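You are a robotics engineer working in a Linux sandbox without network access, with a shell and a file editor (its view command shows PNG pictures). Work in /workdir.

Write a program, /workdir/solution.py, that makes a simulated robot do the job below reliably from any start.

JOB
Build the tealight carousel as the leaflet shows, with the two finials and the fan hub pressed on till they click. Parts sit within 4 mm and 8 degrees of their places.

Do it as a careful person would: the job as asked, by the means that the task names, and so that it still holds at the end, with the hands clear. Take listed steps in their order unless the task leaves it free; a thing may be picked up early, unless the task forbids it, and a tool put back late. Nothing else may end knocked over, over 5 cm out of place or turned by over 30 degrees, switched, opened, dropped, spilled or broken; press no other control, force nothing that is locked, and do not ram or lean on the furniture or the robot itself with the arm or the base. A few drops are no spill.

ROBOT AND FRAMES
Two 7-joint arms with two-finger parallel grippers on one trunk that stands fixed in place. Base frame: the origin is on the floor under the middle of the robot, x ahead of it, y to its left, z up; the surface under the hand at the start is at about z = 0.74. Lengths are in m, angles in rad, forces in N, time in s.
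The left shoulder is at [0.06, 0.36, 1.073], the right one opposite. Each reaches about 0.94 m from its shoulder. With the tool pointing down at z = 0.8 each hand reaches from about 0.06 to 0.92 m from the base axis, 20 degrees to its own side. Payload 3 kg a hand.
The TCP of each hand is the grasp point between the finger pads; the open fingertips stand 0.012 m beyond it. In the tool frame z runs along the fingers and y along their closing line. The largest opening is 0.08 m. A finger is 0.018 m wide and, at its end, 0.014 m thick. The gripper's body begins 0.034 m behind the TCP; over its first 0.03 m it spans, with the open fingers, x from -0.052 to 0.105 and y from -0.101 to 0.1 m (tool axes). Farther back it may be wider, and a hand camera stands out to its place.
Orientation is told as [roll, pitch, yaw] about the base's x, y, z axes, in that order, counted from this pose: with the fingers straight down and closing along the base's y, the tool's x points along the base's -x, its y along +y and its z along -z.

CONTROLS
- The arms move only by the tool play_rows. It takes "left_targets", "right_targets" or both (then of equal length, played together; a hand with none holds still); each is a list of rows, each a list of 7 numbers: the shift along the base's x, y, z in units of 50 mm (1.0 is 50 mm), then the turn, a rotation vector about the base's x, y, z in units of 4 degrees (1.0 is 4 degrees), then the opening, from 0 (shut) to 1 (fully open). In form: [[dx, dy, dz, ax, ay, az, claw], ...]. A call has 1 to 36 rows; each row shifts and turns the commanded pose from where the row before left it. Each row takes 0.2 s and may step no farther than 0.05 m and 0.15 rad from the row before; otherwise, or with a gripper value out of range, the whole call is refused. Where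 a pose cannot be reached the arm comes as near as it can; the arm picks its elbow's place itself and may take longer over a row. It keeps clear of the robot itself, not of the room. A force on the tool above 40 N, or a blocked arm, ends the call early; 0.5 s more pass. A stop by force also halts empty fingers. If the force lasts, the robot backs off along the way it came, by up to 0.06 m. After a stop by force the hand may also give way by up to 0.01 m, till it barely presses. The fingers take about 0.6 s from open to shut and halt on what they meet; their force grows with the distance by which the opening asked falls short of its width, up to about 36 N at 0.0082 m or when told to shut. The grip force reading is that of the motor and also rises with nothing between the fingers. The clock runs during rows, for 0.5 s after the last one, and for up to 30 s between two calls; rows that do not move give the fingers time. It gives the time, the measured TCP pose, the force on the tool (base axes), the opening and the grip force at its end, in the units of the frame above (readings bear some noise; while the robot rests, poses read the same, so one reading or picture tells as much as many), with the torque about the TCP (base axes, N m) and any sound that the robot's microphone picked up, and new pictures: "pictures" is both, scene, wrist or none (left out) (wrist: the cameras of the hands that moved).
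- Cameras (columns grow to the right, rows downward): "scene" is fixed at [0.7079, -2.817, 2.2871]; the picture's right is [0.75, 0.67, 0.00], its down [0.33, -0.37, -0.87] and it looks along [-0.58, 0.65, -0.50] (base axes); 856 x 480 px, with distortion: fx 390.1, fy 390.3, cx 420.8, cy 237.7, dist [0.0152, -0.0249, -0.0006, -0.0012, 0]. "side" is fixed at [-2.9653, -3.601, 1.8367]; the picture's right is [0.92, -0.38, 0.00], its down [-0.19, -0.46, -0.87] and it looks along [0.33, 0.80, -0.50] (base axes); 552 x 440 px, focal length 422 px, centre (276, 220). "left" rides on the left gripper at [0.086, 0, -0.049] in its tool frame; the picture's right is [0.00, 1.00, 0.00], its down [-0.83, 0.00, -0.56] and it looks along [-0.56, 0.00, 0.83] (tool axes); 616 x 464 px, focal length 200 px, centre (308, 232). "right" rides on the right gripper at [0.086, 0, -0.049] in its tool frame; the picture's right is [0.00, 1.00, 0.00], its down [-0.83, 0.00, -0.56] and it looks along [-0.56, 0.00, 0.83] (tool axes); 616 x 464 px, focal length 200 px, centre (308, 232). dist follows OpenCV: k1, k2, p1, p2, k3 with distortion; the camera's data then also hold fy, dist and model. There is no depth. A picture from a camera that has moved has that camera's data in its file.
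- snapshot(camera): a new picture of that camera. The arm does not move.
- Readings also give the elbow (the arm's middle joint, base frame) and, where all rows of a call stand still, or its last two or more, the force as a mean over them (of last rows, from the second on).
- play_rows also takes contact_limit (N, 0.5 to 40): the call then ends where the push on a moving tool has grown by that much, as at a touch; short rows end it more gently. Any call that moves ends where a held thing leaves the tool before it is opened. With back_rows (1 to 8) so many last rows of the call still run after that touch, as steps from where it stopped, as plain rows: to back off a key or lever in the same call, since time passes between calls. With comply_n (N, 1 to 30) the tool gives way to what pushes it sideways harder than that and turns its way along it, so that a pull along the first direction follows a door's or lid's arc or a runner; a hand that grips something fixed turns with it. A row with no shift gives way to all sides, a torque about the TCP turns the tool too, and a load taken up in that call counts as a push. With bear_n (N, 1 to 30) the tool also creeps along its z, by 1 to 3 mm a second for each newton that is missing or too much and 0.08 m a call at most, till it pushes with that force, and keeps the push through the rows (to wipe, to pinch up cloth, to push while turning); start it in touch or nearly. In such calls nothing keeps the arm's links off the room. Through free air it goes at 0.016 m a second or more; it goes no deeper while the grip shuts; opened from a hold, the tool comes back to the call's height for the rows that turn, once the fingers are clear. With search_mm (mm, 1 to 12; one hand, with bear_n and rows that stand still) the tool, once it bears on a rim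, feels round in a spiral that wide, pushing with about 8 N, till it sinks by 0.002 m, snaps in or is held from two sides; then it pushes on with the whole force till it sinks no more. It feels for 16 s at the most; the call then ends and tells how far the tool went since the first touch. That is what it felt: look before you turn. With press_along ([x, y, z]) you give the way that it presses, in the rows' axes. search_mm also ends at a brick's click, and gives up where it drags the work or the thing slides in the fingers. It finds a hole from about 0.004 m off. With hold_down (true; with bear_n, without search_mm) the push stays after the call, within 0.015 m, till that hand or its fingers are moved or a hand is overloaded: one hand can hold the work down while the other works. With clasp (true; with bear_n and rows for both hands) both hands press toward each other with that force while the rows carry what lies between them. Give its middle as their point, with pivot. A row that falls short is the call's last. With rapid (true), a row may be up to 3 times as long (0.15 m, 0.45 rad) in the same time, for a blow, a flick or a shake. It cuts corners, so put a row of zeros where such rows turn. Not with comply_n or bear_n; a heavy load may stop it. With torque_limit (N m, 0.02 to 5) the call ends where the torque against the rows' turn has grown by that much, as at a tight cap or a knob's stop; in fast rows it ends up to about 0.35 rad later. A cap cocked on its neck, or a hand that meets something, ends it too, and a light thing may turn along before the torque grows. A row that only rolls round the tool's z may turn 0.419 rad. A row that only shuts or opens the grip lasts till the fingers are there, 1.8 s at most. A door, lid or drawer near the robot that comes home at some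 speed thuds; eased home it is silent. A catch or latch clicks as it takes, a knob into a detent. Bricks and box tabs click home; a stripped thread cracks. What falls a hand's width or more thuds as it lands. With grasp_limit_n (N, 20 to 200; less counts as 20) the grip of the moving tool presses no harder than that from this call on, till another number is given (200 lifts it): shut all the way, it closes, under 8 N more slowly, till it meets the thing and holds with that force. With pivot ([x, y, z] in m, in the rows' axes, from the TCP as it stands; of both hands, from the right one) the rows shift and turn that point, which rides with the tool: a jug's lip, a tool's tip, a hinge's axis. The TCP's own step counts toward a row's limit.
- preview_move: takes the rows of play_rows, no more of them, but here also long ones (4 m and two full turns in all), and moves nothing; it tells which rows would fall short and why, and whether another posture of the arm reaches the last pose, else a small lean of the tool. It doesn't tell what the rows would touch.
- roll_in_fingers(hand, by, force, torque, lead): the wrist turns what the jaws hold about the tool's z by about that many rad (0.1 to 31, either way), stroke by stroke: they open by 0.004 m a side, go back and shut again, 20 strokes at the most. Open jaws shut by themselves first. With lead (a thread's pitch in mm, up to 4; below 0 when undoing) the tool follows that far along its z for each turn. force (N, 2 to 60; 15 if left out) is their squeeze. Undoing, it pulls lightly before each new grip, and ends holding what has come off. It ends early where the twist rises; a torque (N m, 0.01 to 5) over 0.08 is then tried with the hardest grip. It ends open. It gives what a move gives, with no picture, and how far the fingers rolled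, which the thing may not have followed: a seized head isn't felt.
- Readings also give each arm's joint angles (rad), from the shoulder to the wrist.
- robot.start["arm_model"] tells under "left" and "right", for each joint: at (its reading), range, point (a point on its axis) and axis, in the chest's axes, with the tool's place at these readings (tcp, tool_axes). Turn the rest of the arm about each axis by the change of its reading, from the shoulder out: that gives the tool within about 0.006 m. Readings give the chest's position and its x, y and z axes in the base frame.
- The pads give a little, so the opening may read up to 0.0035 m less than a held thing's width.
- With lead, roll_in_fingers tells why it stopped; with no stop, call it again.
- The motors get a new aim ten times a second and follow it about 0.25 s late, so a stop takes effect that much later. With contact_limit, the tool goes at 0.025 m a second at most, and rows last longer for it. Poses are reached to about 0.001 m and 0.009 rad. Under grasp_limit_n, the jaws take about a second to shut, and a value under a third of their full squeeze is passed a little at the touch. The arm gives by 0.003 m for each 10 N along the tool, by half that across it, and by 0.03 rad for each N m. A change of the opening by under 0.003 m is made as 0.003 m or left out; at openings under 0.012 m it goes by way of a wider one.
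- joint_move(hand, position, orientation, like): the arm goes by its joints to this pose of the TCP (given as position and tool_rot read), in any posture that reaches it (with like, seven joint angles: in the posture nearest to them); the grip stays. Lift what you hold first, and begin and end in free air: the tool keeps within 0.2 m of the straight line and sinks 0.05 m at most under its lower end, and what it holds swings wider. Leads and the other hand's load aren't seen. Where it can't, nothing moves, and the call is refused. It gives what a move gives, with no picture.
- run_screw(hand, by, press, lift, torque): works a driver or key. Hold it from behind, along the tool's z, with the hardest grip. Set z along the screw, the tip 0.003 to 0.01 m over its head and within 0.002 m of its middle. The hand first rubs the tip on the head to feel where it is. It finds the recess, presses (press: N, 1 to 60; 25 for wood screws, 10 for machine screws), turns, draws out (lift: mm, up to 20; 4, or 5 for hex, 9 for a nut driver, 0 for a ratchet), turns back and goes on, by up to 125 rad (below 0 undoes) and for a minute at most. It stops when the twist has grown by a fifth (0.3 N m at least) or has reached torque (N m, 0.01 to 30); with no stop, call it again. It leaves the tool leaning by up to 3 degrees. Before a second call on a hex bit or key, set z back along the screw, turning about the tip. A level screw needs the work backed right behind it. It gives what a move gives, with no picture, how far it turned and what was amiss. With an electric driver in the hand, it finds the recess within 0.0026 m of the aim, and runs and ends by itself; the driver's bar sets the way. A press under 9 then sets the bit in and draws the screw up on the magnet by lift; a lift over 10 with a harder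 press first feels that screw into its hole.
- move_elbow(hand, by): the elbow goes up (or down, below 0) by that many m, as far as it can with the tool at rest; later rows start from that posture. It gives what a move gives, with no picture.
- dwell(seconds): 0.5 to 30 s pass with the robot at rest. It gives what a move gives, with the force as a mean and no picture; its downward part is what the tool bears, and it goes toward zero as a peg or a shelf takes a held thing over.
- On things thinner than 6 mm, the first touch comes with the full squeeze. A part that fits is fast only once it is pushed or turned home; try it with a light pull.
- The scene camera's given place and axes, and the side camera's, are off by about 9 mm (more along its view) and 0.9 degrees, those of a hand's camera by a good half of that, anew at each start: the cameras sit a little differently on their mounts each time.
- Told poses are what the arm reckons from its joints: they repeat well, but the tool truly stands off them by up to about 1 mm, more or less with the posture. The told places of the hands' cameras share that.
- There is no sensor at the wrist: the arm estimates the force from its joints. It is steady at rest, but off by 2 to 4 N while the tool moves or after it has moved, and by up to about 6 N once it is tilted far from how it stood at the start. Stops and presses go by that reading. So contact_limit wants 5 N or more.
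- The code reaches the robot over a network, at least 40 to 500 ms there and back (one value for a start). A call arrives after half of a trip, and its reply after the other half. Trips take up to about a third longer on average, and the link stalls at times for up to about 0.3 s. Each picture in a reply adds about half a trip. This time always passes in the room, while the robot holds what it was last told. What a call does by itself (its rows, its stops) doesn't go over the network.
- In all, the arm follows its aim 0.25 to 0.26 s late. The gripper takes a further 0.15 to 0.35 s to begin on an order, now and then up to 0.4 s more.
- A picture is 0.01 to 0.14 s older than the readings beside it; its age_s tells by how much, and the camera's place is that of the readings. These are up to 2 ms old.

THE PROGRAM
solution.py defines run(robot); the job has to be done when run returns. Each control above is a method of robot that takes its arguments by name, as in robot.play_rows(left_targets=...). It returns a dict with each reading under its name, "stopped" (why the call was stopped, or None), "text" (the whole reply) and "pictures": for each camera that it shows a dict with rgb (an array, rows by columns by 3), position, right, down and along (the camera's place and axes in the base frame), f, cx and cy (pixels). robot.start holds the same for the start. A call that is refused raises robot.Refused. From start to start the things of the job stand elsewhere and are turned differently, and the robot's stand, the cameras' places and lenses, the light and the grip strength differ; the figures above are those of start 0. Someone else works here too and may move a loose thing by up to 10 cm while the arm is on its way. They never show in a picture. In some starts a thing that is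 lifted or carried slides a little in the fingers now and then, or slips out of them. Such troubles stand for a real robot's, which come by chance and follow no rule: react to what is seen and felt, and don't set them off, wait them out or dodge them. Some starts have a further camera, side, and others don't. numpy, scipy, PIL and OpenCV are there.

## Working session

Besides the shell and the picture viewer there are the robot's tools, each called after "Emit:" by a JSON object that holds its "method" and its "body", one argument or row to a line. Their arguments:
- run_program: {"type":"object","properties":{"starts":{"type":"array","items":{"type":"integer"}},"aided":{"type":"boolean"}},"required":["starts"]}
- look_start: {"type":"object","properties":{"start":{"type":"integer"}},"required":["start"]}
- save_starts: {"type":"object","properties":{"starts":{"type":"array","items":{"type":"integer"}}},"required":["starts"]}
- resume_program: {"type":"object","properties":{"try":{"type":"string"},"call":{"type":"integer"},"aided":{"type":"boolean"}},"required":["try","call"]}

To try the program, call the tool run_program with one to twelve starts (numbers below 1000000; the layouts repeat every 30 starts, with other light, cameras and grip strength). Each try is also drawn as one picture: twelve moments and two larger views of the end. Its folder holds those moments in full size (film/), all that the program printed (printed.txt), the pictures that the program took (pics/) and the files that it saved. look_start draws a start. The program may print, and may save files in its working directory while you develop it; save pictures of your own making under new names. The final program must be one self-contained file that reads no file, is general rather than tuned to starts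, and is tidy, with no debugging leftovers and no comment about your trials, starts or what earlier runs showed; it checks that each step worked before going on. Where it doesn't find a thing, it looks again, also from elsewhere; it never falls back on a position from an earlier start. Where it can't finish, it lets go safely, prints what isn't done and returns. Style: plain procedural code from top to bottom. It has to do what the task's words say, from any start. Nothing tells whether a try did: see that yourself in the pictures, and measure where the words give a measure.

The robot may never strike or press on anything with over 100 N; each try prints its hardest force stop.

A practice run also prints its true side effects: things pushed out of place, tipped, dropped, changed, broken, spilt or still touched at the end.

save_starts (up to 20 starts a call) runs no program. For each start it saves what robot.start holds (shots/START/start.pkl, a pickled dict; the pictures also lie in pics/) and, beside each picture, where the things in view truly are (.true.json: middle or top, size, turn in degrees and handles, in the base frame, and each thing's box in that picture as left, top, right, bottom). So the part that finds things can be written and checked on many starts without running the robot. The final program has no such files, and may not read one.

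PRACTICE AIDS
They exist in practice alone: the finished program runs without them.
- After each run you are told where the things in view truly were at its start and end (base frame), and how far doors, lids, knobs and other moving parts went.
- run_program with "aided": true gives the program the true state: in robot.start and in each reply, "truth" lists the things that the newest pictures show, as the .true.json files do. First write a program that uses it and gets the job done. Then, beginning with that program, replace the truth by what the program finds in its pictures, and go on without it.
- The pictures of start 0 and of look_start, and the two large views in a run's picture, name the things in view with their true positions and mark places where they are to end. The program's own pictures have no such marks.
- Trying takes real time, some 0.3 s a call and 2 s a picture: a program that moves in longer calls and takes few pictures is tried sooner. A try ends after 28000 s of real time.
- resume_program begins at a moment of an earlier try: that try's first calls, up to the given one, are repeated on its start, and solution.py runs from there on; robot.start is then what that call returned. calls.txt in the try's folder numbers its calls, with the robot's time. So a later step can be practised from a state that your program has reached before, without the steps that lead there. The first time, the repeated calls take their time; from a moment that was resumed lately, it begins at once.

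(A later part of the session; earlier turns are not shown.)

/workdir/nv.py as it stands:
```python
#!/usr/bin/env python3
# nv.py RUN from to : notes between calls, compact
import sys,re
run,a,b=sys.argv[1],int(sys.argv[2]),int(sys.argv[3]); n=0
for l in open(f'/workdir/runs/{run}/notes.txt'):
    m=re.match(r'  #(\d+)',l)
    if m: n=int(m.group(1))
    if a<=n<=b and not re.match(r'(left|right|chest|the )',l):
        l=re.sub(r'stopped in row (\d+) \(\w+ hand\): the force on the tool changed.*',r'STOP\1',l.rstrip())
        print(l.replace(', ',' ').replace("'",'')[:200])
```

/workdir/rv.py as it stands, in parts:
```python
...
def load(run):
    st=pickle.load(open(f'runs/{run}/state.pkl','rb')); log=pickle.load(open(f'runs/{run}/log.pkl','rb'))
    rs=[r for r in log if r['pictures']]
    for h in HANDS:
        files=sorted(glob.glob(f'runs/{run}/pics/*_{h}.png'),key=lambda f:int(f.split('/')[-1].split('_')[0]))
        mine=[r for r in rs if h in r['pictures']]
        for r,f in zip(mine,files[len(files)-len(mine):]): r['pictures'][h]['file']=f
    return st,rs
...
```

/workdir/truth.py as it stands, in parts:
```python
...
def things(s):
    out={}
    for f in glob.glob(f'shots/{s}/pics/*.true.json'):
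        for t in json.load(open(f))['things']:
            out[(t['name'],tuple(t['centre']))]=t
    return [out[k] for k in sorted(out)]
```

```bash
cd /workdir; ./nv.py 016_start10 318 430
```

```text
  #322 p l 19  t=639.0 [0.3341 -0.2182 0.8341] [-0.2 0.3 -105.0] F [-0.3 -1.5 -0.4] w 0.0273 0.0  {head pan tilt: [0.204 0.951]}
  #323 p l 2  t=640.1 [0.3342 -0.218 0.834] [-0.2 0.2 -105.0] F [-0.4 -1.7 -0.5] w 0.0273 0.1  {head pan tilt: [0.204 0.951]}  PIC0
  #325 p l 8  t=643.0 [0.3334 -0.1454 0.8138] [0.1 0.0 -105.0] F [-1.8 -1.7 -0.7] w 0.0273 0.1  {head pan tilt: [0.204 0.951]}
  #326 p l 2  t=644.0 [0.3337 -0.1452 0.8138] [0.1 0.0 -104.9] F [-1.6 -1.7 -1.0] w 0.0273 0.0  {head pan tilt: [0.204 0.951]}  PIC1
locate finial 2 0.8 0.71 35 [0.1 0.1 0.4 0.0 0.0 -0.0] [0.3334 -0.1451 0.7589] tilt 0.0
  #327 p l 5  t=645.9 [0.3336 -0.1448 0.8037] [0.1 0.1 -105.0] F [-1.1 -1.6 -0.9] w 0.0273 0.1  {head pan tilt: [0.204 0.951]}
  #328 p l 6 {contact_limit: 7} t=647.8 [0.333 -0.145 0.7737] [0.1 0.1 -105.0] F [-2.2 -0.7 -0.6] w 0.0273 0.0  {head pan tilt: [0.204 0.951]}
  #329 p l 2  t=649.3 [0.333 -0.145 0.7738] [0.1 0.0 -105.0] F [-2.0 -0.6 -0.7] w 0.0146 31.0  {head pan tilt: [0.204 0.951]}
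  #330 p l 5  t=651.1 [0.3334 -0.1447 0.7896] [0.1 0.1 -105.0] F [-1.7 -2.5 -2.9] w 0.0146 31.3  {head pan tilt: [0.204 0.951]}
  #332 p l 20  t=656.2 [0.4691 0.1711 0.9263] [-0.2 0.1 -65.6] F [-0.9 -2.0 -0.8] w 0.0146 30.9  {head pan tilt: [0.204 0.951]}
  #333 p l 2  t=657.3 [0.469 0.1711 0.9263] [-0.2 0.1 -65.6] F [-1.0 -2.1 -0.8] w 0.0146 31.3  {head pan tilt: [0.204 0.951]}  PIC2
  #334 p l 6  t=659.4 [0.4164 0.191 0.9218] [-0.2 -0.1 -65.6] F [-2.0 0.3 -0.7] w 0.0146 31.0  {head pan tilt: [0.204 0.951]}
  #335 p l 2  t=660.5 [0.4163 0.191 0.9215] [-0.2 -0.1 -65.6] F [-2.2 0.2 -1.0] w 0.0146 30.8  {head pan tilt: [0.204 0.951]}  PIC3
inspect finial 0.83 [0.2 0.4 -0.4 0.2 0.6 -0.0]
locate beam 2 0.82 0.81 40 [0.7 -2.4 -0.1 0.0 0.0 0.0] [0.4298 0.1092 0.8567] tilt 0.0
pin 0.94 [-0.1107 1.1351 0.0]
  #336 p l 6  t=662.6 [0.4163 0.1891 0.8978] [0.2 -0.7 -65.6] F [-1.4 -3.4 -0.7] w 0.0146 30.9  {head pan tilt: [0.204 0.951]}
  #337 p l 2  t=663.8 [0.4164 0.1893 0.8982] [0.2 -0.7 -65.6] F [-1.2 -3.1 -1.5] w 0.0146 30.9  {head pan tilt: [0.204 0.951]}  PIC4
inspect finial 0.87 [0.1 -0.0 -0.0 0.0 0.5 -0.0]
locate beam 3 0.82 0.82 31 [-0.0 0.2 -0.2 0.0 0.0 -0.0] [0.4298 0.1095 0.8565] tilt 0.0
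pin 0.84 [-0.1332 0.9344 0.0]
  #338 p l 2  t=665.1 [0.4165 0.1893 0.8937] [0.1 -1.2 -65.6] F [-0.9 -0.7 -1.6] w 0.0146 31.2  {head pan tilt: [0.204 0.951]}
over [0.2 0.2 10.8 -0.2 0.0 0.1]
  #339 p l 18 {bear_n: 10 press_along: [0 0 -1]} t=669.4 [0.4172 0.1886 0.8822] [0.3 -1.3 -65.6] F [-0.3 0.1 9.0] w 0.0146 30.9  {head pan tilt: [0.204 0.951] heard: snap}
inserted finial [0.9454 -0.5398 -0.7073]
  #340 p l 12 {bear_n: 16 press_along: [0 0 -1]} t=672.5 [0.4179 0.1884 0.8821] [0.4 -1.4 -65.6] F [-2.5 -1.2 14.0] w 0.0146 31.4  {head pan tilt: [0.204 0.951]}
pressed finial [1.6454 -0.7398 -0.8073]
  #341 p l 12 {bear_n: 22 press_along: [0 0 -1]} t=675.6 [0.4187 0.1879 0.8818] [0.4 -1.5 -65.6] F [-2.7 -0.7 23.2] w 0.0146 30.5  {head pan tilt: [0.204 0.951]}
pressed finial [2.4454 -1.2398 -1.1073]
  #342 p l 12 {bear_n: 30 press_along: [0 0 -1]} t=678.0 [0.4195 0.1879 0.8801] [0.1 -1.4 -65.6] F [-1.7 -2.6 2.5] w 0.0149 31.3 stopped in row 9 (left hand): the force on the tool passed its limit at
pressed finial [3.2454 -1.2398 -2.8073]
  #343 p l 2  t=679.5 [0.4194 0.1881 0.8799] [0.7 -1.5 -65.6] F [-1.4 -0.9 1.2] w 0.027 0.1  {head pan tilt: [0.204 0.951] stops so far: 1 the hardest at 40 N}
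  #344 p l 6  t=681.4 [0.4191 0.1884 0.9094] [0.7 -1.6 -65.7] F [-1.6 -0.1 -1.8] w 0.027 0.0  {head pan tilt: [0.204 0.951] stops so far: 1 the hardest at 40 N}
  #345 p l 2  t=682.5 [0.4191 0.1884 0.9096] [0.7 -1.5 -65.6] F [-1.6 -0.2 -1.7] w 0.027 0.0  {head pan tilt: [0.204 0.951] stops so far: 1 the hardest at 40 N}  PIC5
locate finial 1 0.74 0.71 38 [-2.3 -1.3 0.8 0.4 0.1 0.0] [0.4176 0.1867 0.8666] tilt 0.0
CHECKPOINT 345 finial real 54
choose finial 1.03 left [0.3334 -0.0856 0.7735 -105.0 0.0 0.0] [0.4427 0.0305 0.8835 -80.6602 0.0 0.0]
  #349 p l 19  t=688.2 [0.335 -0.1583 0.833] [0.0 -0.1 -105.2] F [-2.0 0.6 -0.9] w 0.027 0.2  {head pan tilt: [0.204 0.951] stops so far: 1 the hardest at 40 N}
  #350 p l 2  t=689.3 [0.3351 -0.1582 0.8333] [0.0 -0.1 -105.1] F [-1.8 0.6 -1.2] w 0.027 0.0  {head pan tilt: [0.204 0.951] stops so far: 1 the hardest at 40 N}  PIC6
  #352 p l 7  t=691.8 [0.3332 -0.0854 0.8132] [0.0 -0.1 -105.1] F [-1.5 -1.1 -0.7] w 0.027 0.2  {head pan tilt: [0.204 0.951] stops so far: 1 the hardest at 40 N}
  #353 p l 2  t=692.9 [0.333 -0.0855 0.8134] [0.0 -0.1 -105.1] F [-1.4 -1.0 -0.7] w 0.027 0.1  {head pan tilt: [0.204 0.951] stops so far: 1 the hardest at 40 N}  PIC7
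locate finial 2 0.82 0.86 35 [0.1 0.5 0.3 0.0 0.0 -0.0] [0.3335 -0.0851 0.7588] tilt 0.0
  #354 p l 5  t=694.8 [0.3332 -0.0855 0.8037] [0.0 -0.1 -105.2] F [-1.8 -0.6 -0.2] w 0.027 0.0  {head pan tilt: [0.204 0.951] stops so far: 1 the hardest at 40 N}
  #355 p l 6 {contact_limit: 7} t=697.0 [0.3335 -0.0855 0.7738] [0.0 -0.1 -104.7] F [-1.8 0.6 -2.1] w 0.027 0.0  {head pan tilt: [0.204 0.951] stops so far: 1 the hardest at 40 N}
  #356 p l 2  t=698.5 [0.3336 -0.0855 0.7738] [0.0 -0.1 -104.7] F [-1.8 0.7 -2.3] w 0.0146 31.1  {head pan tilt: [0.204 0.951] stops so far: 1 the hardest at 40 N}
  #357 p l 5  t=700.2 [0.3335 -0.0858 0.7898] [0.0 -0.1 -104.6] F [-2.3 0.3 -2.1] w 0.0146 30.8  {head pan tilt: [0.204 0.951] stops so far: 1 the hardest at 40 N}
  #359 p l 16  t=704.5 [0.4887 -0.0024 0.9267] [0.4 -0.1 -81.0] F [-1.4 -0.5 -1.3] w 0.0146 31.3  {head pan tilt: [0.204 0.951] stops so far: 1 the hardest at 40 N}
  #360 p l 2  t=705.6 [0.4886 -0.0025 0.9267] [0.4 -0.1 -81.0] F [-1.3 -0.3 -1.3] w 0.0146 30.3  {head pan tilt: [0.204 0.951] stops so far: 1 the hardest at 40 N}  PIC8
  #361 p l 6  t=707.6 [0.4432 0.0305 0.9209] [-0.2 0.3 -80.5] F [-2.0 -0.2 -0.6] w 0.0146 30.7  {head pan tilt: [0.204 0.951] stops so far: 1 the hardest at 40 N}
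  #362 p l 2  t=708.8 [0.4433 0.0304 0.921] [-0.1 0.3 -80.5] F [-1.8 -0.2 -0.5] w 0.0146 30.6  {head pan tilt: [0.204 0.951] stops so far: 1 the hardest at 40 N}  PIC9
inspect finial 0.83 [-0.1 0.5 0.0 -0.1 -0.3 0.0]
locate beam 2 0.82 0.8 108 [-0.2 -2.2 0.7 0.0 0.0 0.1] [0.4295 0.1073 0.8572] tilt 0.0
pin 0.81 [-0.8092 2.8756 0.0]
  #363 p l 6  t=711.0 [0.4419 0.0281 0.8994] [-0.1 0.3 -80.5] F [-0.5 -0.4 -1.5] w 0.0146 30.9  {head pan tilt: [0.204 0.951] stops so far: 1 the hardest at 40 N}
  #364 p l 2  t=712.0 [0.4419 0.0278 0.899] [-0.1 0.3 -80.5] F [-0.8 -0.1 -0.3] w 0.0146 30.5  {head pan tilt: [0.204 0.951] stops so far: 1 the hardest at 40 N}  PIC10
inspect finial 0.77 [-0.2 -0.1 -0.0 -0.0 -0.7 -0.0]
locate beam 3 0.84 0.89 96 [-0.0 0.0 -0.2 0.0 0.0 0.0] [0.4295 0.1073 0.8571] tilt 0.0
pin 0.73 [-0.8504 2.8557 0.0]
  #365 p l 2  t=713.4 [0.4417 0.0276 0.8944] [-0.2 0.8 -80.5] F [-3.7 -0.6 -1.0] w 0.0146 30.9  {head pan tilt: [0.204 0.951] stops so far: 1 the hardest at 40 N}
over [-0.5 -0.3 10.4 -0.3 0.1 0.1]
  #366 p l 18 {bear_n: 10 press_along: [0 0 -1]} t=717.7 [0.4431 0.027 0.8842] [0.2 1.0 -80.5] F [-2.2 -1.3 8.6] w 0.0146 31.5  {head pan tilt: [0.204 0.951] stops so far: 1 the hardest at 40 N}
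inserted finial [0.9049 -0.9264 0.1799]
  #367 p l 12 {bear_n: 16 press_along: [0 0 -1]} t=720.8 [0.4441 0.0264 0.8826] [0.3 0.9 -80.5] F [-1.4 0.3 15.8] w 0.0146 30.8  {head pan tilt: [0.204 0.951] heard: snap stops so far: 1 the hardest a
pressed finial [1.9049 -1.5264 -1.4201]
  #368 p l 12 {bear_n: 22 press_along: [0 0 -1]} t=723.9 [0.4441 0.0258 0.8818] [0.3 0.8 -80.5] F [-1.9 -0.1 21.8] w 0.0146 31.3  {head pan tilt: [0.204 0.951] stops so far: 1 the hardest at 40 N}
pressed finial [1.9049 -2.1264 -2.2201]
  #369 p l 12 {bear_n: 30 press_along: [0 0 -1]} t=727.0 [0.4451 0.0249 0.8818] [0.4 0.7 -80.5] F [-2.9 0.7 30.5] w 0.0146 30.8  {head pan tilt: [0.204 0.951] stops so far: 1 the hardest at 40 N}
pressed finial [2.9049 -3.0264 -2.2201]
  #370 p l 2  t=729.3 [0.4447 0.0253 0.8821] [0.1 0.8 -80.4] F [-2.0 -0.7 -0.9] w 0.0267 0.1  {head pan tilt: [0.204 0.951] stops so far: 1 the hardest at 40 N}
  #371 p l 6  t=731.2 [0.4424 0.0278 0.8969] [0.0 1.1 -80.4] F [-0.3 0.5 -1.4] w 0.0267 0.0  {head pan tilt: [0.204 0.951] stops so far: 1 the hardest at 40 N}
  #372 p l 2  t=732.3 [0.4423 0.0277 0.8971] [0.0 1.1 -80.4] F [-0.5 0.5 -1.4] w 0.0267 0.1  {head pan tilt: [0.204 0.951] stops so far: 1 the hardest at 40 N}  PIC11
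locate finial 1 0.81 0.84 43 [-3.7 3.7 0.4 0.3 0.6 -0.0] [0.442 0.029 0.8673] tilt 0.0
CHECKPOINT 372 hub real 83
choose hub 0.74 left [0.458 -0.0769 0.7803 -31.0 0.0 0.0] [0.4292 0.1095 0.9033 -83.5803 0.0133 -0.2787]
  #376 p l 13  t=737.1 [0.5289 -0.0958 0.8407] [0.0 -0.1 -31.1] F [-1.7 0.1 -0.4] w 0.0698 0.0  {head pan tilt: [0.204 0.951] stops so far: 1 the hardest at 40 N}
  #377 p l 2  t=738.2 [0.5285 -0.0954 0.8403] [0.0 -0.1 -31.1] F [-2.2 -0.2 -1.9] w 0.0698 0.0  {head pan tilt: [0.204 0.951] stops so far: 1 the hardest at 40 N}  PIC12
  #379 p l 7  t=740.7 [0.4582 -0.0764 0.8403] [0.0 -0.1 -31.1] F [-2.0 1.2 -0.5] w 0.0698 0.0  {head pan tilt: [0.204 0.951] stops so far: 1 the hardest at 40 N}
  #380 p l 2  t=741.8 [0.4583 -0.0765 0.8402] [0.0 -0.1 -31.1] F [-1.9 1.4 -0.6] w 0.0698 0.0  {head pan tilt: [0.204 0.951] stops so far: 1 the hardest at 40 N}  PIC13
locate hub 2 0.95 0.96 187 [0.3 0.0 0.6 -0.6 0.0 1.2] [0.4582 -0.0769 0.7594] tilt 0.6
  #381 p l 6  t=744.0 [0.4582 -0.0765 0.8112] [-0.7 0.0 -29.7] F [0.0 -1.1 0.8] w 0.0698 0.0  {head pan tilt: [0.204 0.951] stops so far: 1 the hardest at 40 N}
  #382 p l 7 {contact_limit: 7} t=746.1 [0.4585 -0.0763 0.781] [-0.4 -0.3 -29.7] F [-1.1 -2.4 0.1] w 0.0698 0.1  {head pan tilt: [0.204 0.951] stops so far: 1 the hardest at 40 N}
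  #383 p l 2  t=748.1 [0.4583 -0.0765 0.781] [-0.4 -0.3 -29.7] F [-1.2 -2.1 0.1] w 0.0583 31.2  {head pan tilt: [0.204 0.951] stops so far: 1 the hardest at 40 N}
  #384 p l 6  t=750.0 [0.4576 -0.0771 0.8004] [-0.4 -0.3 -29.7] F [-0.4 0.2 -1.6] w 0.0583 30.7  {head pan tilt: [0.204 0.951] stops so far: 1 the hardest at 40 N}
  #386 p l 18  t=754.6 [0.4735 0.0743 0.9502] [-0.3 0.0 -83.3] F [-2.2 -1.2 -1.1] w 0.0583 30.7  {head pan tilt: [0.204 0.951] stops so far: 1 the hardest at 40 N}
  #387 p l 2  t=755.8 [0.4733 0.0746 0.9499] [-0.3 0.0 -83.8] F [-1.0 -1.8 -1.7] w 0.0583 30.9  {head pan tilt: [0.204 0.951] stops so far: 1 the hardest at 40 N}  PIC14
  #388 p l 6  t=757.8 [0.429 0.1106 0.9458] [-0.3 0.0 -83.7] F [-0.2 -1.3 -1.3] w 0.0583 30.8  {head pan tilt: [0.204 0.951] stops so far: 1 the hardest at 40 N}
  #389 p l 2  t=758.9 [0.4291 0.1105 0.9458] [-0.3 0.0 -83.8] F [-0.3 -1.3 -1.5] w 0.0583 31.4  {head pan tilt: [0.204 0.951] stops so far: 1 the hardest at 40 N}  PIC15
inspect hub 0.93 [0.1 0.8 -0.4 -0.7 0.0 -0.2]
locate beam 2 0.8 0.75 112 [-0.4 5.9 -0.0 0.0 0.0 -0.1] [0.4291 0.1132 0.857] tilt 0.0
pin 0.74 [0.7968 -2.228 0.0]
  #390 p l 6  t=761.1 [0.4286 0.1127 0.9219] [-0.8 -0.1 -83.8] F [-1.9 -1.2 -0.1] w 0.0583 30.7  {head pan tilt: [0.204 0.951] stops so far: 1 the hardest at 40 N}
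  #391 p l 2  t=762.2 [0.4287 0.1127 0.9221] [-0.8 -0.1 -83.8] F [-1.7 -1.3 -0.1] w 0.0583 30.9  {head pan tilt: [0.204 0.951] stops so far: 1 the hardest at 40 N}  PIC16
inspect hub 0.96 [0.2 0.0 0.1 -0.1 0.0 0.1]
locate beam 3 0.77 0.73 94 [-0.0 0.2 -0.0 0.0 0.0 -0.0] [0.4291 0.1133 0.857] tilt 0.0
pin 0.52 [0.5837 -1.276 0.0]
  #392 p l 2  t=763.6 [0.4291 0.1115 0.9181] [-0.8 -0.1 -83.8] F [-1.9 -1.5 -1.5] w 0.0583 31.0  {head pan tilt: [0.204 0.951] stops so far: 1 the hardest at 40 N}
over [-0.1 -0.2 14.8 -0.1 -0.0 -0.0]
  #393 p l 18 {bear_n: 10 press_along: [0 0 -1]} t=767.9 [0.4297 0.1111 0.9059] [-0.8 -0.3 -83.8] F [-2.9 0.2 9.8] w 0.0583 31.3  {head pan tilt: [0.204 0.951] stops so far: 1 the hardest at 40 N}
inserted hub [0.5236 -0.6298 2.5573]
  #394 p l 12 {bear_n: 16 press_along: [0 0 -1]} t=771.0 [0.431 0.1106 0.9059] [-0.6 -0.3 -83.8] F [-1.9 -0.1 15.9] w 0.0583 30.5  {head pan tilt: [0.204 0.951] stops so far: 1 the hardest at 40 N}
pressed hub [1.8236 -1.1298 2.5573]
  #395 p l 12 {bear_n: 22 press_along: [0 0 -1]} t=774.1 [0.431 0.1104 0.9044] [-0.4 -0.4 -83.8] F [-2.0 -1.1 20.7] w 0.0583 31.3  {head pan tilt: [0.204 0.951] heard: snap stops so far: 1 the hardest
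pressed hub [1.8236 -1.3298 1.0573]
  #396 p l 12 {bear_n: 30 press_along: [0 0 -1]} t=777.2 [0.4326 0.1095 0.9027] [-0.2 -0.6 -83.8] F [-0.5 -2.0 29.2] w 0.0583 31.0  {head pan tilt: [0.204 0.951] stops so far: 1 the hardest at 40 N}
pressed hub [3.4236 -2.2298 -0.6427]
  #397 p l 2  t=779.5 [0.4325 0.1096 0.9028] [-0.1 -0.6 -83.8] F [-2.1 -0.5 -0.3] w 0.0704 0.1  {head pan tilt: [0.204 0.951] stops so far: 1 the hardest at 40 N}
  #398 p l 6  t=781.4 [0.4291 0.1122 0.9187] [-0.6 -0.1 -83.8] F [-1.1 -0.1 -1.0] w 0.0704 0.0  {head pan tilt: [0.204 0.951] stops so far: 1 the hardest at 40 N}
  #399 p l 2  t=782.5 [0.4292 0.1122 0.9189] [-0.7 -0.1 -83.8] F [-1.0 -0.1 -0.9] w 0.0704 0.0  {head pan tilt: [0.204 0.951] stops so far: 1 the hardest at 40 N}  PIC17
locate hub 1 0.91 0.92 220 [-4.0 0.2 2.5 0.3 0.5 1.2] [0.4294 0.1099 0.8839] tilt 0.3
CHECKPOINT 399 vane real 113
choose vane 1.95 left [0.3155 0.4003 0.7886 -89.9972 -10.1864 0.5441] [0.4244 0.146 0.9241 -82.4919 -8.233 0.2239]
  #403 p l 17  t=788.0 [0.3389 0.3425 0.861] [0.4 -9.9 -89.9] F [-1.9 -0.5 -1.9] w 0.0217 0.1  {head pan tilt: [0.204 0.951] stops so far: 1 the hardest at 40 N}
  #404 p l 2  t=789.1 [0.3387 0.3425 0.861] [0.4 -9.8 -89.9] F [-1.8 -0.7 -1.9] w 0.0217 0.0  {head pan tilt: [0.204 0.951] stops so far: 1 the hardest at 40 N}  PIC18
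  #406 p l 7  t=791.6 [0.3249 0.4026 0.8284] [0.5 -10.2 -90.0] F [-2.6 -1.4 -0.3] w 0.0217 0.0  {head pan tilt: [0.204 0.951] stops so far: 1 the hardest at 40 N}
  #407 p l 2  t=792.7 [0.3248 0.4026 0.8284] [0.5 -10.2 -90.0] F [-2.4 -1.2 -0.2] w 0.0217 0.0  {head pan tilt: [0.204 0.951] stops so far: 1 the hardest at 40 N}  PIC19
locate vane 2 0.96 0.98 172 [1.5 1.7 1.2 -1.0 0.1 0.5] [0.3172 0.3861 0.7754] tilt 3.2
  #408 p l 5  t=794.6 [0.3162 0.4028 0.8195] [0.7 -11.2 -89.5] F [-2.0 -1.1 -2.1] w 0.0217 0.1  {head pan tilt: [0.204 0.951] stops so far: 1 the hardest at 40 N}
  #409 p l 7 {contact_limit: 7} t=796.9 [0.3166 0.4017 0.789] [0.6 -11.1 -89.5] F [-3.0 0.6 -1.8] w 0.0217 0.0  {head pan tilt: [0.204 0.951] stops so far: 1 the hardest at 40 N}
  #410 p l 2  t=798.5 [0.3167 0.4016 0.789] [0.1 -11.2 -89.4] F [-1.5 -0.2 -1.5] w 0.0093 31.2  {head pan tilt: [0.204 0.951] stops so far: 1 the hardest at 40 N}
  #411 p l 5  t=800.1 [0.3168 0.4023 0.807] [0.1 -11.3 -89.4] F [-2.7 0.0 0.0] w 0.0093 30.9  {head pan tilt: [0.204 0.951] stops so far: 1 the hardest at 40 N}
  #413 p l 22  t=805.7 [0.4684 0.1155 0.9744] [0.1 -8.5 -82.7] F [-4.2 -0.8 -2.7] w 0.0093 31.4  {head pan tilt: [0.204 0.951] stops so far: 1 the hardest at 40 N}
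  #414 p l 2  t=806.8 [0.4685 0.1158 0.9745] [0.1 -8.5 -82.7] F [-4.3 -0.7 -2.6] w 0.0093 30.9  {head pan tilt: [0.204 0.951] stops so far: 1 the hardest at 40 N}  PIC20
  #415 p l 6  t=808.8 [0.4244 0.1457 0.9643] [0.1 -8.0 -82.2] F [-3.3 -2.1 -0.4] w 0.0093 31.0  {head pan tilt: [0.204 0.951] stops so far: 1 the hardest at 40 N}
  #416 p l 2  t=809.9 [0.4245 0.1457 0.9644] [0.1 -8.0 -82.2] F [-3.1 -2.1 -0.5] w 0.0093 30.5  {head pan tilt: [0.204 0.951] stops so far: 1 the hardest at 40 N}  PIC21
inspect vane 0.99 [0.5 0.6 -0.2 0.3 0.1 -0.4]
locate hub 2 0.88 0.5 13 [-0.2 -0.9 0.1 -0.1 0.0 0.5] [0.4291 0.109 0.884] tilt 0.4
  #417 p l 6  t=812.1 [0.4239 0.1441 0.941] [0.6 -8.5 -82.2] F [-2.2 1.0 -1.5] w 0.0093 30.9  {head pan tilt: [0.204 0.951] stops so far: 1 the hardest at 40 N}
  #418 p l 2  t=813.2 [0.4239 0.1439 0.9412] [0.6 -8.5 -82.2] F [-2.1 0.7 -1.4] w 0.0093 30.9  {head pan tilt: [0.204 0.951] stops so far: 1 the hardest at 40 N}  PIC22
inspect vane 0.98 [0.1 -0.1 -0.1 0.1 0.0 0.0]
locate hub 3 0.91 0.49 10 [-0.0 -0.1 -0.1 -0.1 0.1 0.0] [0.4291 0.1089 0.8839] tilt 0.5
  #419 p l 2  t=814.6 [0.424 0.1438 0.9358] [0.6 -8.5 -82.2] F [-1.1 -1.2 -1.6] w 0.0093 31.2  {head pan tilt: [0.204 0.951] stops so far: 1 the hardest at 40 N}
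over [0.5 -0.2 12.4 0.1 -0.1 0.0]
  #420 p l 18 {bear_n: 10 press_along: [0 0 -1]} t=818.9 [0.4237 0.1451 0.9238] [0.7 -8.6 -82.1] F [-2.0 1.3 8.1] w 0.0093 31.1  {head pan tilt: [0.204 0.951] stops so far: 1 the hardest at 40 N}
inserted vane [0.1775 1.1017 0.4189]
  #421 p l 2  t=820.8 [0.4238 0.1452 0.9239] [0.6 -8.5 -82.2] F [-1.8 0.1 -1.4] w 0.0223 0.0  {head pan tilt: [0.204 0.951] stops so far: 1 the hardest at 40 N}
  #422 p l 6  t=822.8 [0.4237 0.1441 0.9509] [0.6 -8.5 -82.2] F [-3.0 -1.1 -1.3] w 0.0223 0.0  {head pan tilt: [0.204 0.951] stops so far: 1 the hardest at 40 N}
  #423 p l 2  t=823.9 [0.4237 0.1443 0.9507] [0.6 -8.5 -82.2] F [-3.0 -0.9 -1.3] w 0.0223 0.1  {head pan tilt: [0.204 0.951] stops so far: 1 the hardest at 40 N}  PIC23
locate vane 1 0.95 0.95 189 [-0.3 1.7 0.7 -3.4 -0.4 -0.4] [0.426 0.1328 0.9104] tilt 3.9
CHECKPOINT 423 vane real 131
choose vane 1.52 left [0.5557 0.401 0.789 -90.047 -2.3361 1.1386] [0.3965 0.1223 0.9242 -21.9081 -0.2928 -0.3499]
  #424 m l 0 {hand: left by: 0.2} t=826.4 [0.4239 0.1446 0.9509] [0.6 -8.5 -82.1] F [-2.9 0.3 -1.6] w 0.0223 0.1  {left hand out of reach approached as far as the arm can: row 1 head pan tilt: [0.204 
  #428 p l 15  t=831.0 [0.574 0.3333 0.8516] [1.2 -2.5 -90.4] F [-3.0 -1.3 -1.9] w 0.0223 0.1  {head pan tilt: [0.204 0.951] stops so far: 1 the hardest at 40 N}
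  #429 p l 2  t=832.1 [0.5739 0.3334 0.852] [1.2 -2.5 -90.4] F [-2.6 -1.1 -1.9] w 0.0223 0.1  {head pan tilt: [0.204 0.951] stops so far: 1 the hardest at 40 N}  PIC24
```

View /workdir/runs/016_start10/film.png

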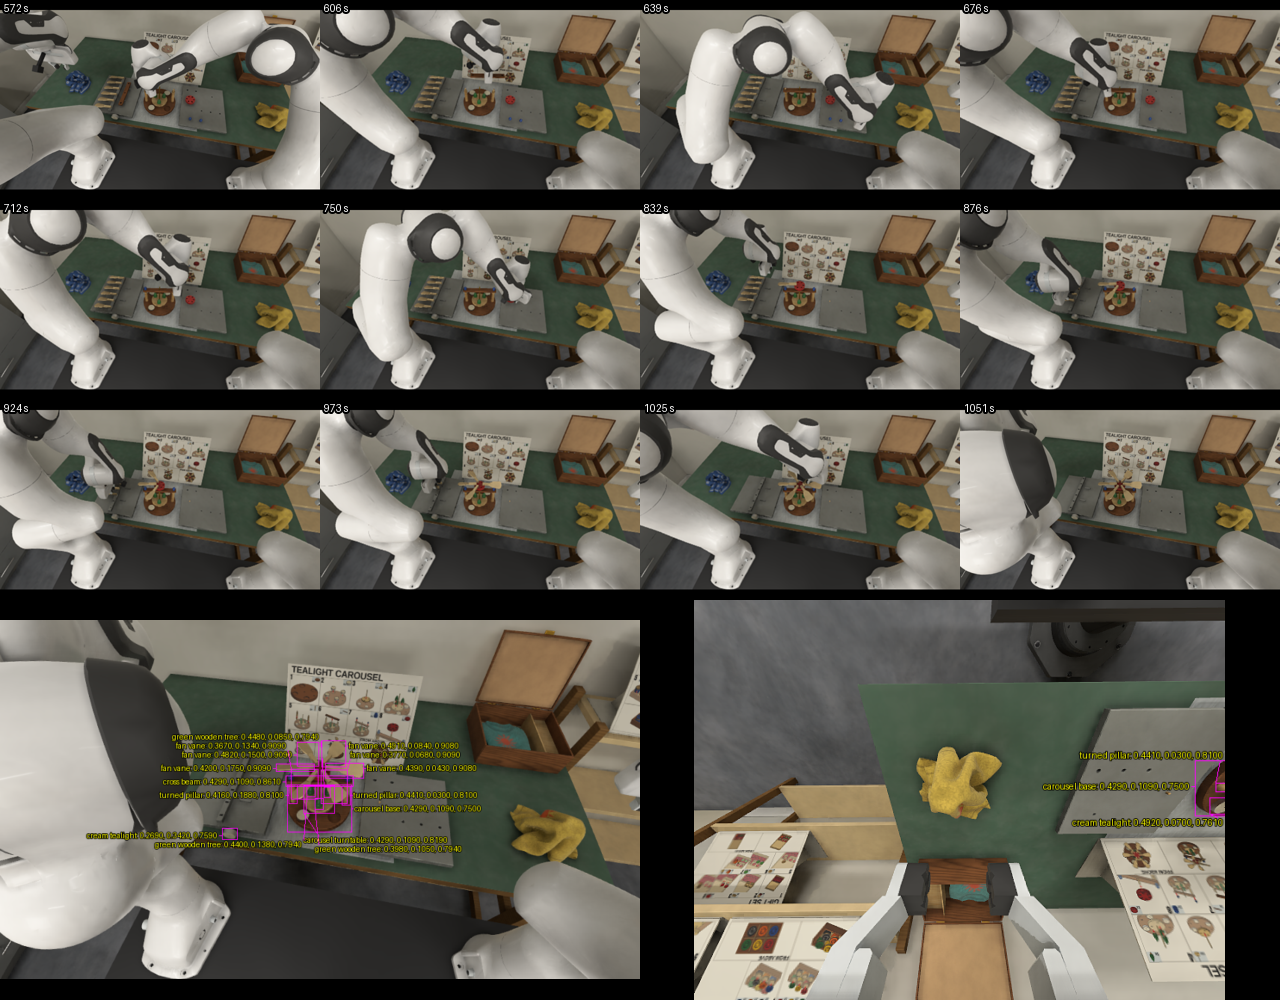

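```bash
cd /workdir; python3 - <<'E'
import pickle
L=pickle.load(open('runs/016_start10/log.pkl','rb'))
for r in L:
    if 'heard' in r: print(repr(r['heard']), repr(r['text'][-300:])); break
print([ (i+319,r['heard']) for i,r in enumerate(L) if 'heard' in r])
print([r['stopped'] for r in L if r.get('stopped')])
E
grep -E "^(inserted|locate vane 1|searched|choose vane)" runs/016_start10/notes.txt | cut -c1-150; ls runs; cat truth.py | head -30
```

```text
'snap' "061, 2.754, -0.038, 1.07, -0.574]\nright_elbow: [-0.0571, -0.2931, 1.3701]\nleft joints allow a turn about the tool's z of: [2.793, -2.793]\nchest position: [-0.0001, -0.0001, 1.073]\nchest axes: [[1.0, 0.0, 0.0002], [0.0, 1.0, 0.0001], [-0.0002, -0.0001, 1.0]]\nhead pan, tilt: [0.204, 0.951]\nheard: snap"
[(339, 'snap'), (367, 'snap'), (395, 'snap')]
['stopped in row 9 (left hand): the force on the tool passed its limit at 40 N (the readings are from after the stop); the commanded pose is now the measured one']
inserted finial [0.9454, -0.5398, -0.7073]
inserted finial [0.9049, -0.9264, 0.1799]
inserted hub [0.5236, -0.6298, 2.5573]
choose vane 1.95 left [0.3155, 0.4003, 0.7886, -89.9972, -10.1864, 0.5441] [0.4244, 0.146, 0.9241, -82.4919, -8.233, 0.2239]
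inserted vane [0.1775, 1.1017, 0.4189]
locate vane 1 0.95 0.95 189 [-0.3, 1.7, 0.7, -3.4, -0.4, -0.4] [0.426, 0.1328, 0.9104] tilt 3.9
choose vane 1.52 left [0.5557, 0.401, 0.789, -90.047, -2.3361, 1.1386] [0.3965, 0.1223, 0.9242, -21.9081, -0.2928, -0.3499]
inserted vane [1.0991, -0.0077, -0.1478]
locate vane 1 0.95 0.95 179 [-2.2, 0.0, 0.8, -1.2, -3.3, 0.1] [0.4076, 0.1189, 0.9103] tilt 4.1
choose vane 1.65 left [0.3643, 0.3996, 0.7889, -89.505, -2.6603, 0.1033] [0.4558, 0.1324, 0.9244, -142.5053, -0.6447, 0.7521]
inserted vane [2.1774, -0.1238, 0.004]
locate vane 1 0.9 0.9 180 [-0.1, 0.5, 0.6, -0.0, 2.9, -1.3] [0.4471, 0.124, 0.9101] tilt 3.7
choose vane 1.65 left [0.4124, 0.4001, 0.789, 90.4685, 2.7193, -0.3168] [0.4346, 0.0764, 0.9264, -80.4245, -2.3645, -0.167]
inserted vane [0.7783, -2.3171, -0.841]
locate vane 1 0.89 0.89 65 [0.1, 0.2, 0.3, 2.4, 0.3, 0.1] [0.4331, 0.0879, 0.9089] tilt 2.4
choose vane 1.78 left [0.4597, 0.4006, 0.7889, -90.4625, -2.7358, 0.2457] [0.4017, 0.0894, 0.9247, 37.8789, 0.6235, 0.1445]
inserted vane [1.0593, -1.7518, -1.169]
locate vane 1 0.96 0.96 180 [-2.3, 0.1, 0.6, 2.1, -3.2, -0.0] [0.4105, 0.0956, 0.9098] tilt 3.8
choose vane 1.88 left [0.5077, 0.4012, 0.7889, -90.7299, -3.029, 0.5065] [0.4607, 0.0973, 0.9252, -201.9341, 0.1318, 0.6172]
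inserted vane [1.8424, -0.659, -2.0648]
locate vane 1 0.9 0.91 178 [-0.3, 0.2, 1.1, 0.6, 5.0, -0.3] [0.4505, 0.0997, 0.9099] tilt 4.2
003_start0
004_start0
005_start0
006_start0
007_start1
007_start10
007_start11
007_start16
007_start22
007_start5
008_start0
009_start10
010_start0
010_start1
010_start10
010_start5
011_start1
011_start10
012_start1
013_start1
013_start10
014_start1
014_start10
015_start10
016_start10
import json,glob,pickle
def things(s):
    out={}
    for f in glob.glob(f'shots/{s}/pics/*.true.json'):
        for t in json.load(open(f))['things']:
            out[(t['name'],tuple(t['centre']))]=t
    return [out[k] for k in sorted(out)]
```

```bash
cd /workdir; python3 - <<'E'
from truth import *
for s in range(30):
    T=things(s)
    b=[t for t in T if 'base' in t['name']][0]['centre']
    print(s,'base',b[:2],' '.join('(%d,%d,%d)'%(1000*(t['centre'][0]-b[0]),1000*(t['centre'][1]-b[1]),1000*t['centre'][2]-740) for t in T if 'tealight' in t['name']), '| sizes',[t.get('size') for t in T if 'tealight' in t['name']][:1])
E
cat ds.py; ls runs/007_start5 runs/010_start5; ls x
```

```text
0 base [0.631, -0.041] (-109,178,26) (-48,177,26) | sizes [[0.038, 0.038, 0.016]]
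1 base [0.694, 0.152] (-198,200,26) (-86,123,19) | sizes [[0.038, 0.038, 0.016]]
2 base [0.514, 0.026] (-169,191,26) (-61,146,26) | sizes [[0.038, 0.038, 0.016]]
3 base [0.623, -0.007] (-183,167,26) (-176,238,26) | sizes [[0.038, 0.038, 0.016]]
4 base [0.648, -0.02] (-228,166,19) (-92,153,26) | sizes [[0.038, 0.038, 0.016]]
5 base [0.527, 0.151] (-207,175,19) (-74,171,26) | sizes [[0.038, 0.038, 0.016]]
6 base [0.519, 0.015] (-152,165,26) (-69,124,19) | sizes [[0.038, 0.038, 0.016]]
7 base [0.537, 0.119] (-80,153,26) (-19,179,26) | sizes [[0.038, 0.038, 0.016]]
8 base [0.652, 0.105] (-191,171,26) (-93,182,26) | sizes [[0.038, 0.038, 0.016]]
9 base [0.529, 0.051] (-89,157,26) (-14,135,19) | sizes [[0.038, 0.038, 0.016]]
10 base [0.428, 0.109] (-158,233,19) (-25,165,26) | sizes [[0.038, 0.038, 0.016]]
11 base [0.665, 0.087] (-161,147,18) (-39,172,26) | sizes [[0.038, 0.038, 0.016]]
12 base [0.504, 0.057] (-158,157,26) (-85,143,26) | sizes [[0.038, 0.038, 0.016]]
13 base [0.484, -0.005] (-92,142,18) (-12,191,26) | sizes [[0.038, 0.038, 0.016]]
14 base [0.623, 0.058] (-131,143,26) (-67,161,26) | sizes [[0.038, 0.038, 0.016]]
15 base [0.668, 0.11] (-178,171,26) (-65,162,26) | sizes [[0.038, 0.038, 0.016]]
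16 base [0.581, 0.009] (-179,144,26) (-83,145,26) | sizes [[0.038, 0.038, 0.016]]
17 base [0.561, 0.133] (-147,246,26) (-144,145,19) | sizes [[0.038, 0.038, 0.016]]
18 base [0.627, 0.165] (-160,110,19) (-82,146,26) | sizes [[0.038, 0.038, 0.016]]
19 base [0.535, 0.104] (-196,227,26) (-82,168,26) | sizes [[0.038, 0.038, 0.016]]
20 base [0.524, -0.021] (-134,156,18) (-39,182,26) | sizes [[0.038, 0.038, 0.016]]
21 base [0.479, 0.101] (-100,146,26) (-25,171,26) | sizes [[0.038, 0.038, 0.016]]
22 base [0.595, 0.171] (-122,189,26) (-52,180,26) | sizes [[0.038, 0.038, 0.016]]
23 base [0.617, 0.114] (-174,226,26) (-67,133,19) | sizes [[0.038, 0.038, 0.016]]
24 base [0.515, 0.174] (-149,161,19) (-14,164,26) | sizes [[0.038, 0.038, 0.016]]
25 base [0.504, 0.103] (-161,198,18) (-79,172,26) | sizes [[0.038, 0.038, 0.016]]
26 base [0.538, 0.12] (-169,166,19) (-34,162,26) | sizes [[0.038, 0.038, 0.016]]
27 base [0.618, 0.11] (-178,118,19) (-68,115,19) | sizes [[0.038, 0.038, 0.016]]
28 base [0.542, 0.15] (-153,144,19) (-80,186,26) | sizes [[0.038, 0.038, 0.016]]
29 base [0.474, 0.044] (-120,213,26) (-44,154,26) (88,162,26) | sizes [[0.038, 0.038, 0.016]]
import glob,pickle,cv2,numpy as np,os
def loadrun(d):
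    log=pickle.load(open(d+'/log.pkl','rb'))
    files={h:sorted(glob.glob(f'{d}/pics/*_{h}.png'))[1:] for h in ('left','right')}
    out=[]
    for r in log:
        for h,c in r['pictures'].items():
            c['file']=files[h].pop(0); c['rgb']=cv2.imread(c['file'])[:,:,::-1].copy(); out.append((h,r))
    return out
runs/007_start5:
cal.pkl
calls.txt
film
film.png
log.pkl
pics
printed.txt
solution.py

runs/010_start5:
calls.txt
film
film.png
log.pkl
notes.txt
pics
printed.txt
solution.py
things.pkl
common.py
e1.py
e2.py
e3.py
e4.py
```

```bash
cd /workdir; cat x/e4.py; cat t8.py | head -40; cat mont.py; python3 -c "
import pickle
d=pickle.load(open('runs/010_start5/things.pkl','rb')); print(type(d), len(d)); print(d[1] if isinstance(d,(tuple,list)) else d.keys())"
```

```text
def run(robot):
    robot = Spy(robot)
    STATE.update(robot=robot, reply=robot.start)
    hand = "left"
    play("right", way("right", tool_now("right"), PARKED["right"], 1.05))
    U = np.array([MM, MM, MM, 1, 1, 1])
    for pos, yaw, pitch in (([0.69, 0.23, 0.93], -59, 0), ([0.45, 0.1, 0.93], 30, 15), ([0.62, -0.05, 0.93], -120, -8)):
        goal = frame(pos, yaw, pitch) @ FINGERS_DOWN
        move(hand, raised(goal, 0.03))
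        note("E arrive", (step_between(raised(goal, 0.03), tool_now(hand)) / U).round(2))
        for variant in range(3):
            bias = np.zeros(6)
            for k in range(3):
                aim = nudged(goal, bias)
                away = [nudged(aim, np.array([0, 0, 0.008, 0, 0, 2.0])), nudged(aim, np.array([0, 0, 0.008, 0, 0, 0.0])), nudged(aim, np.array([0, 0, 0.016, 0, 0, 2.0]))][variant]
                play(hand, [away, away] + ([raised(aim, 0.008)] if variant == 2 else []) + [aim, aim])
                e = step_between(goal, tool_now(hand))
                note("E v%d k%d" % (variant, k), (e / U).round(2))
                bias -= e
            for d in (0.006, 0.012, 0.024):
                cur = aim_of(hand)
                move(hand, raised(aim, -d), stride=0.00301, contact_limit=10)
                note("E    down", d, (step_between(raised(goal, -d), tool_now(hand)) / U).round(2))
from dev import *
from truth import things as T
for s in (0,1):
    th,arms=pickle.load(open(f'runs/010_start{s}/things.pkl','rb'))
    print(s,[ (t['name'][:14],t['centre']) for t in T(s) if 'tealight' in t['name']])
    for t in th:
        if t['kind'] in('tealight','rack','tray','leaflet','base','beam'): print(t['kind'],t['pose'][:3,3]*1000,round(tilt(t['pose'])),round(heading(t['pose'][:3,0])),t.get('good'),t.get('score'))
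import sys,cv2,numpy as np
def mont(files,out,cols=2,scale=1.0,crop=None):
    ims=[]
    for f in files:
        im=cv2.imread(f) if isinstance(f,str) else f
        if crop: im=im[crop[1]:crop[3],crop[0]:crop[2]]
        im=cv2.resize(im,None,fx=scale,fy=scale,interpolation=cv2.INTER_CUBIC)
        ims.append(im)
    h=max(i.shape[0] for i in ims);w=max(i.shape[1] for i in ims)
    rows=(len(ims)+cols-1)//cols
    M=np.zeros((rows*h,cols*w,3),np.uint8)
    for k,i in enumerate(ims):
        M[k//cols*h:k//cols*h+i.shape[0],k%cols*w:k%cols*w+i.shape[1]]=i
    cv2.imwrite(out,M)
<class 'tuple'> 2
{'left': {'mount': array([-0.00160414, -0.00956833,  0.00376385, -0.30589344,  0.34468108,
        0.11439252]), 'white': array([170.67773, 170.05469, 163.14453], dtype=float32), 'opening': 0.08, 'held': None}, 'right': {'mount': array([-0.00626432,  0.00334868,  0.00236946, -0.00887258,  0.76967684,
       -0.01934366]), 'white': array([138.59766, 137.51953, 130.97461], dtype=float32), 'opening': 0.08, 'held': None}}
```

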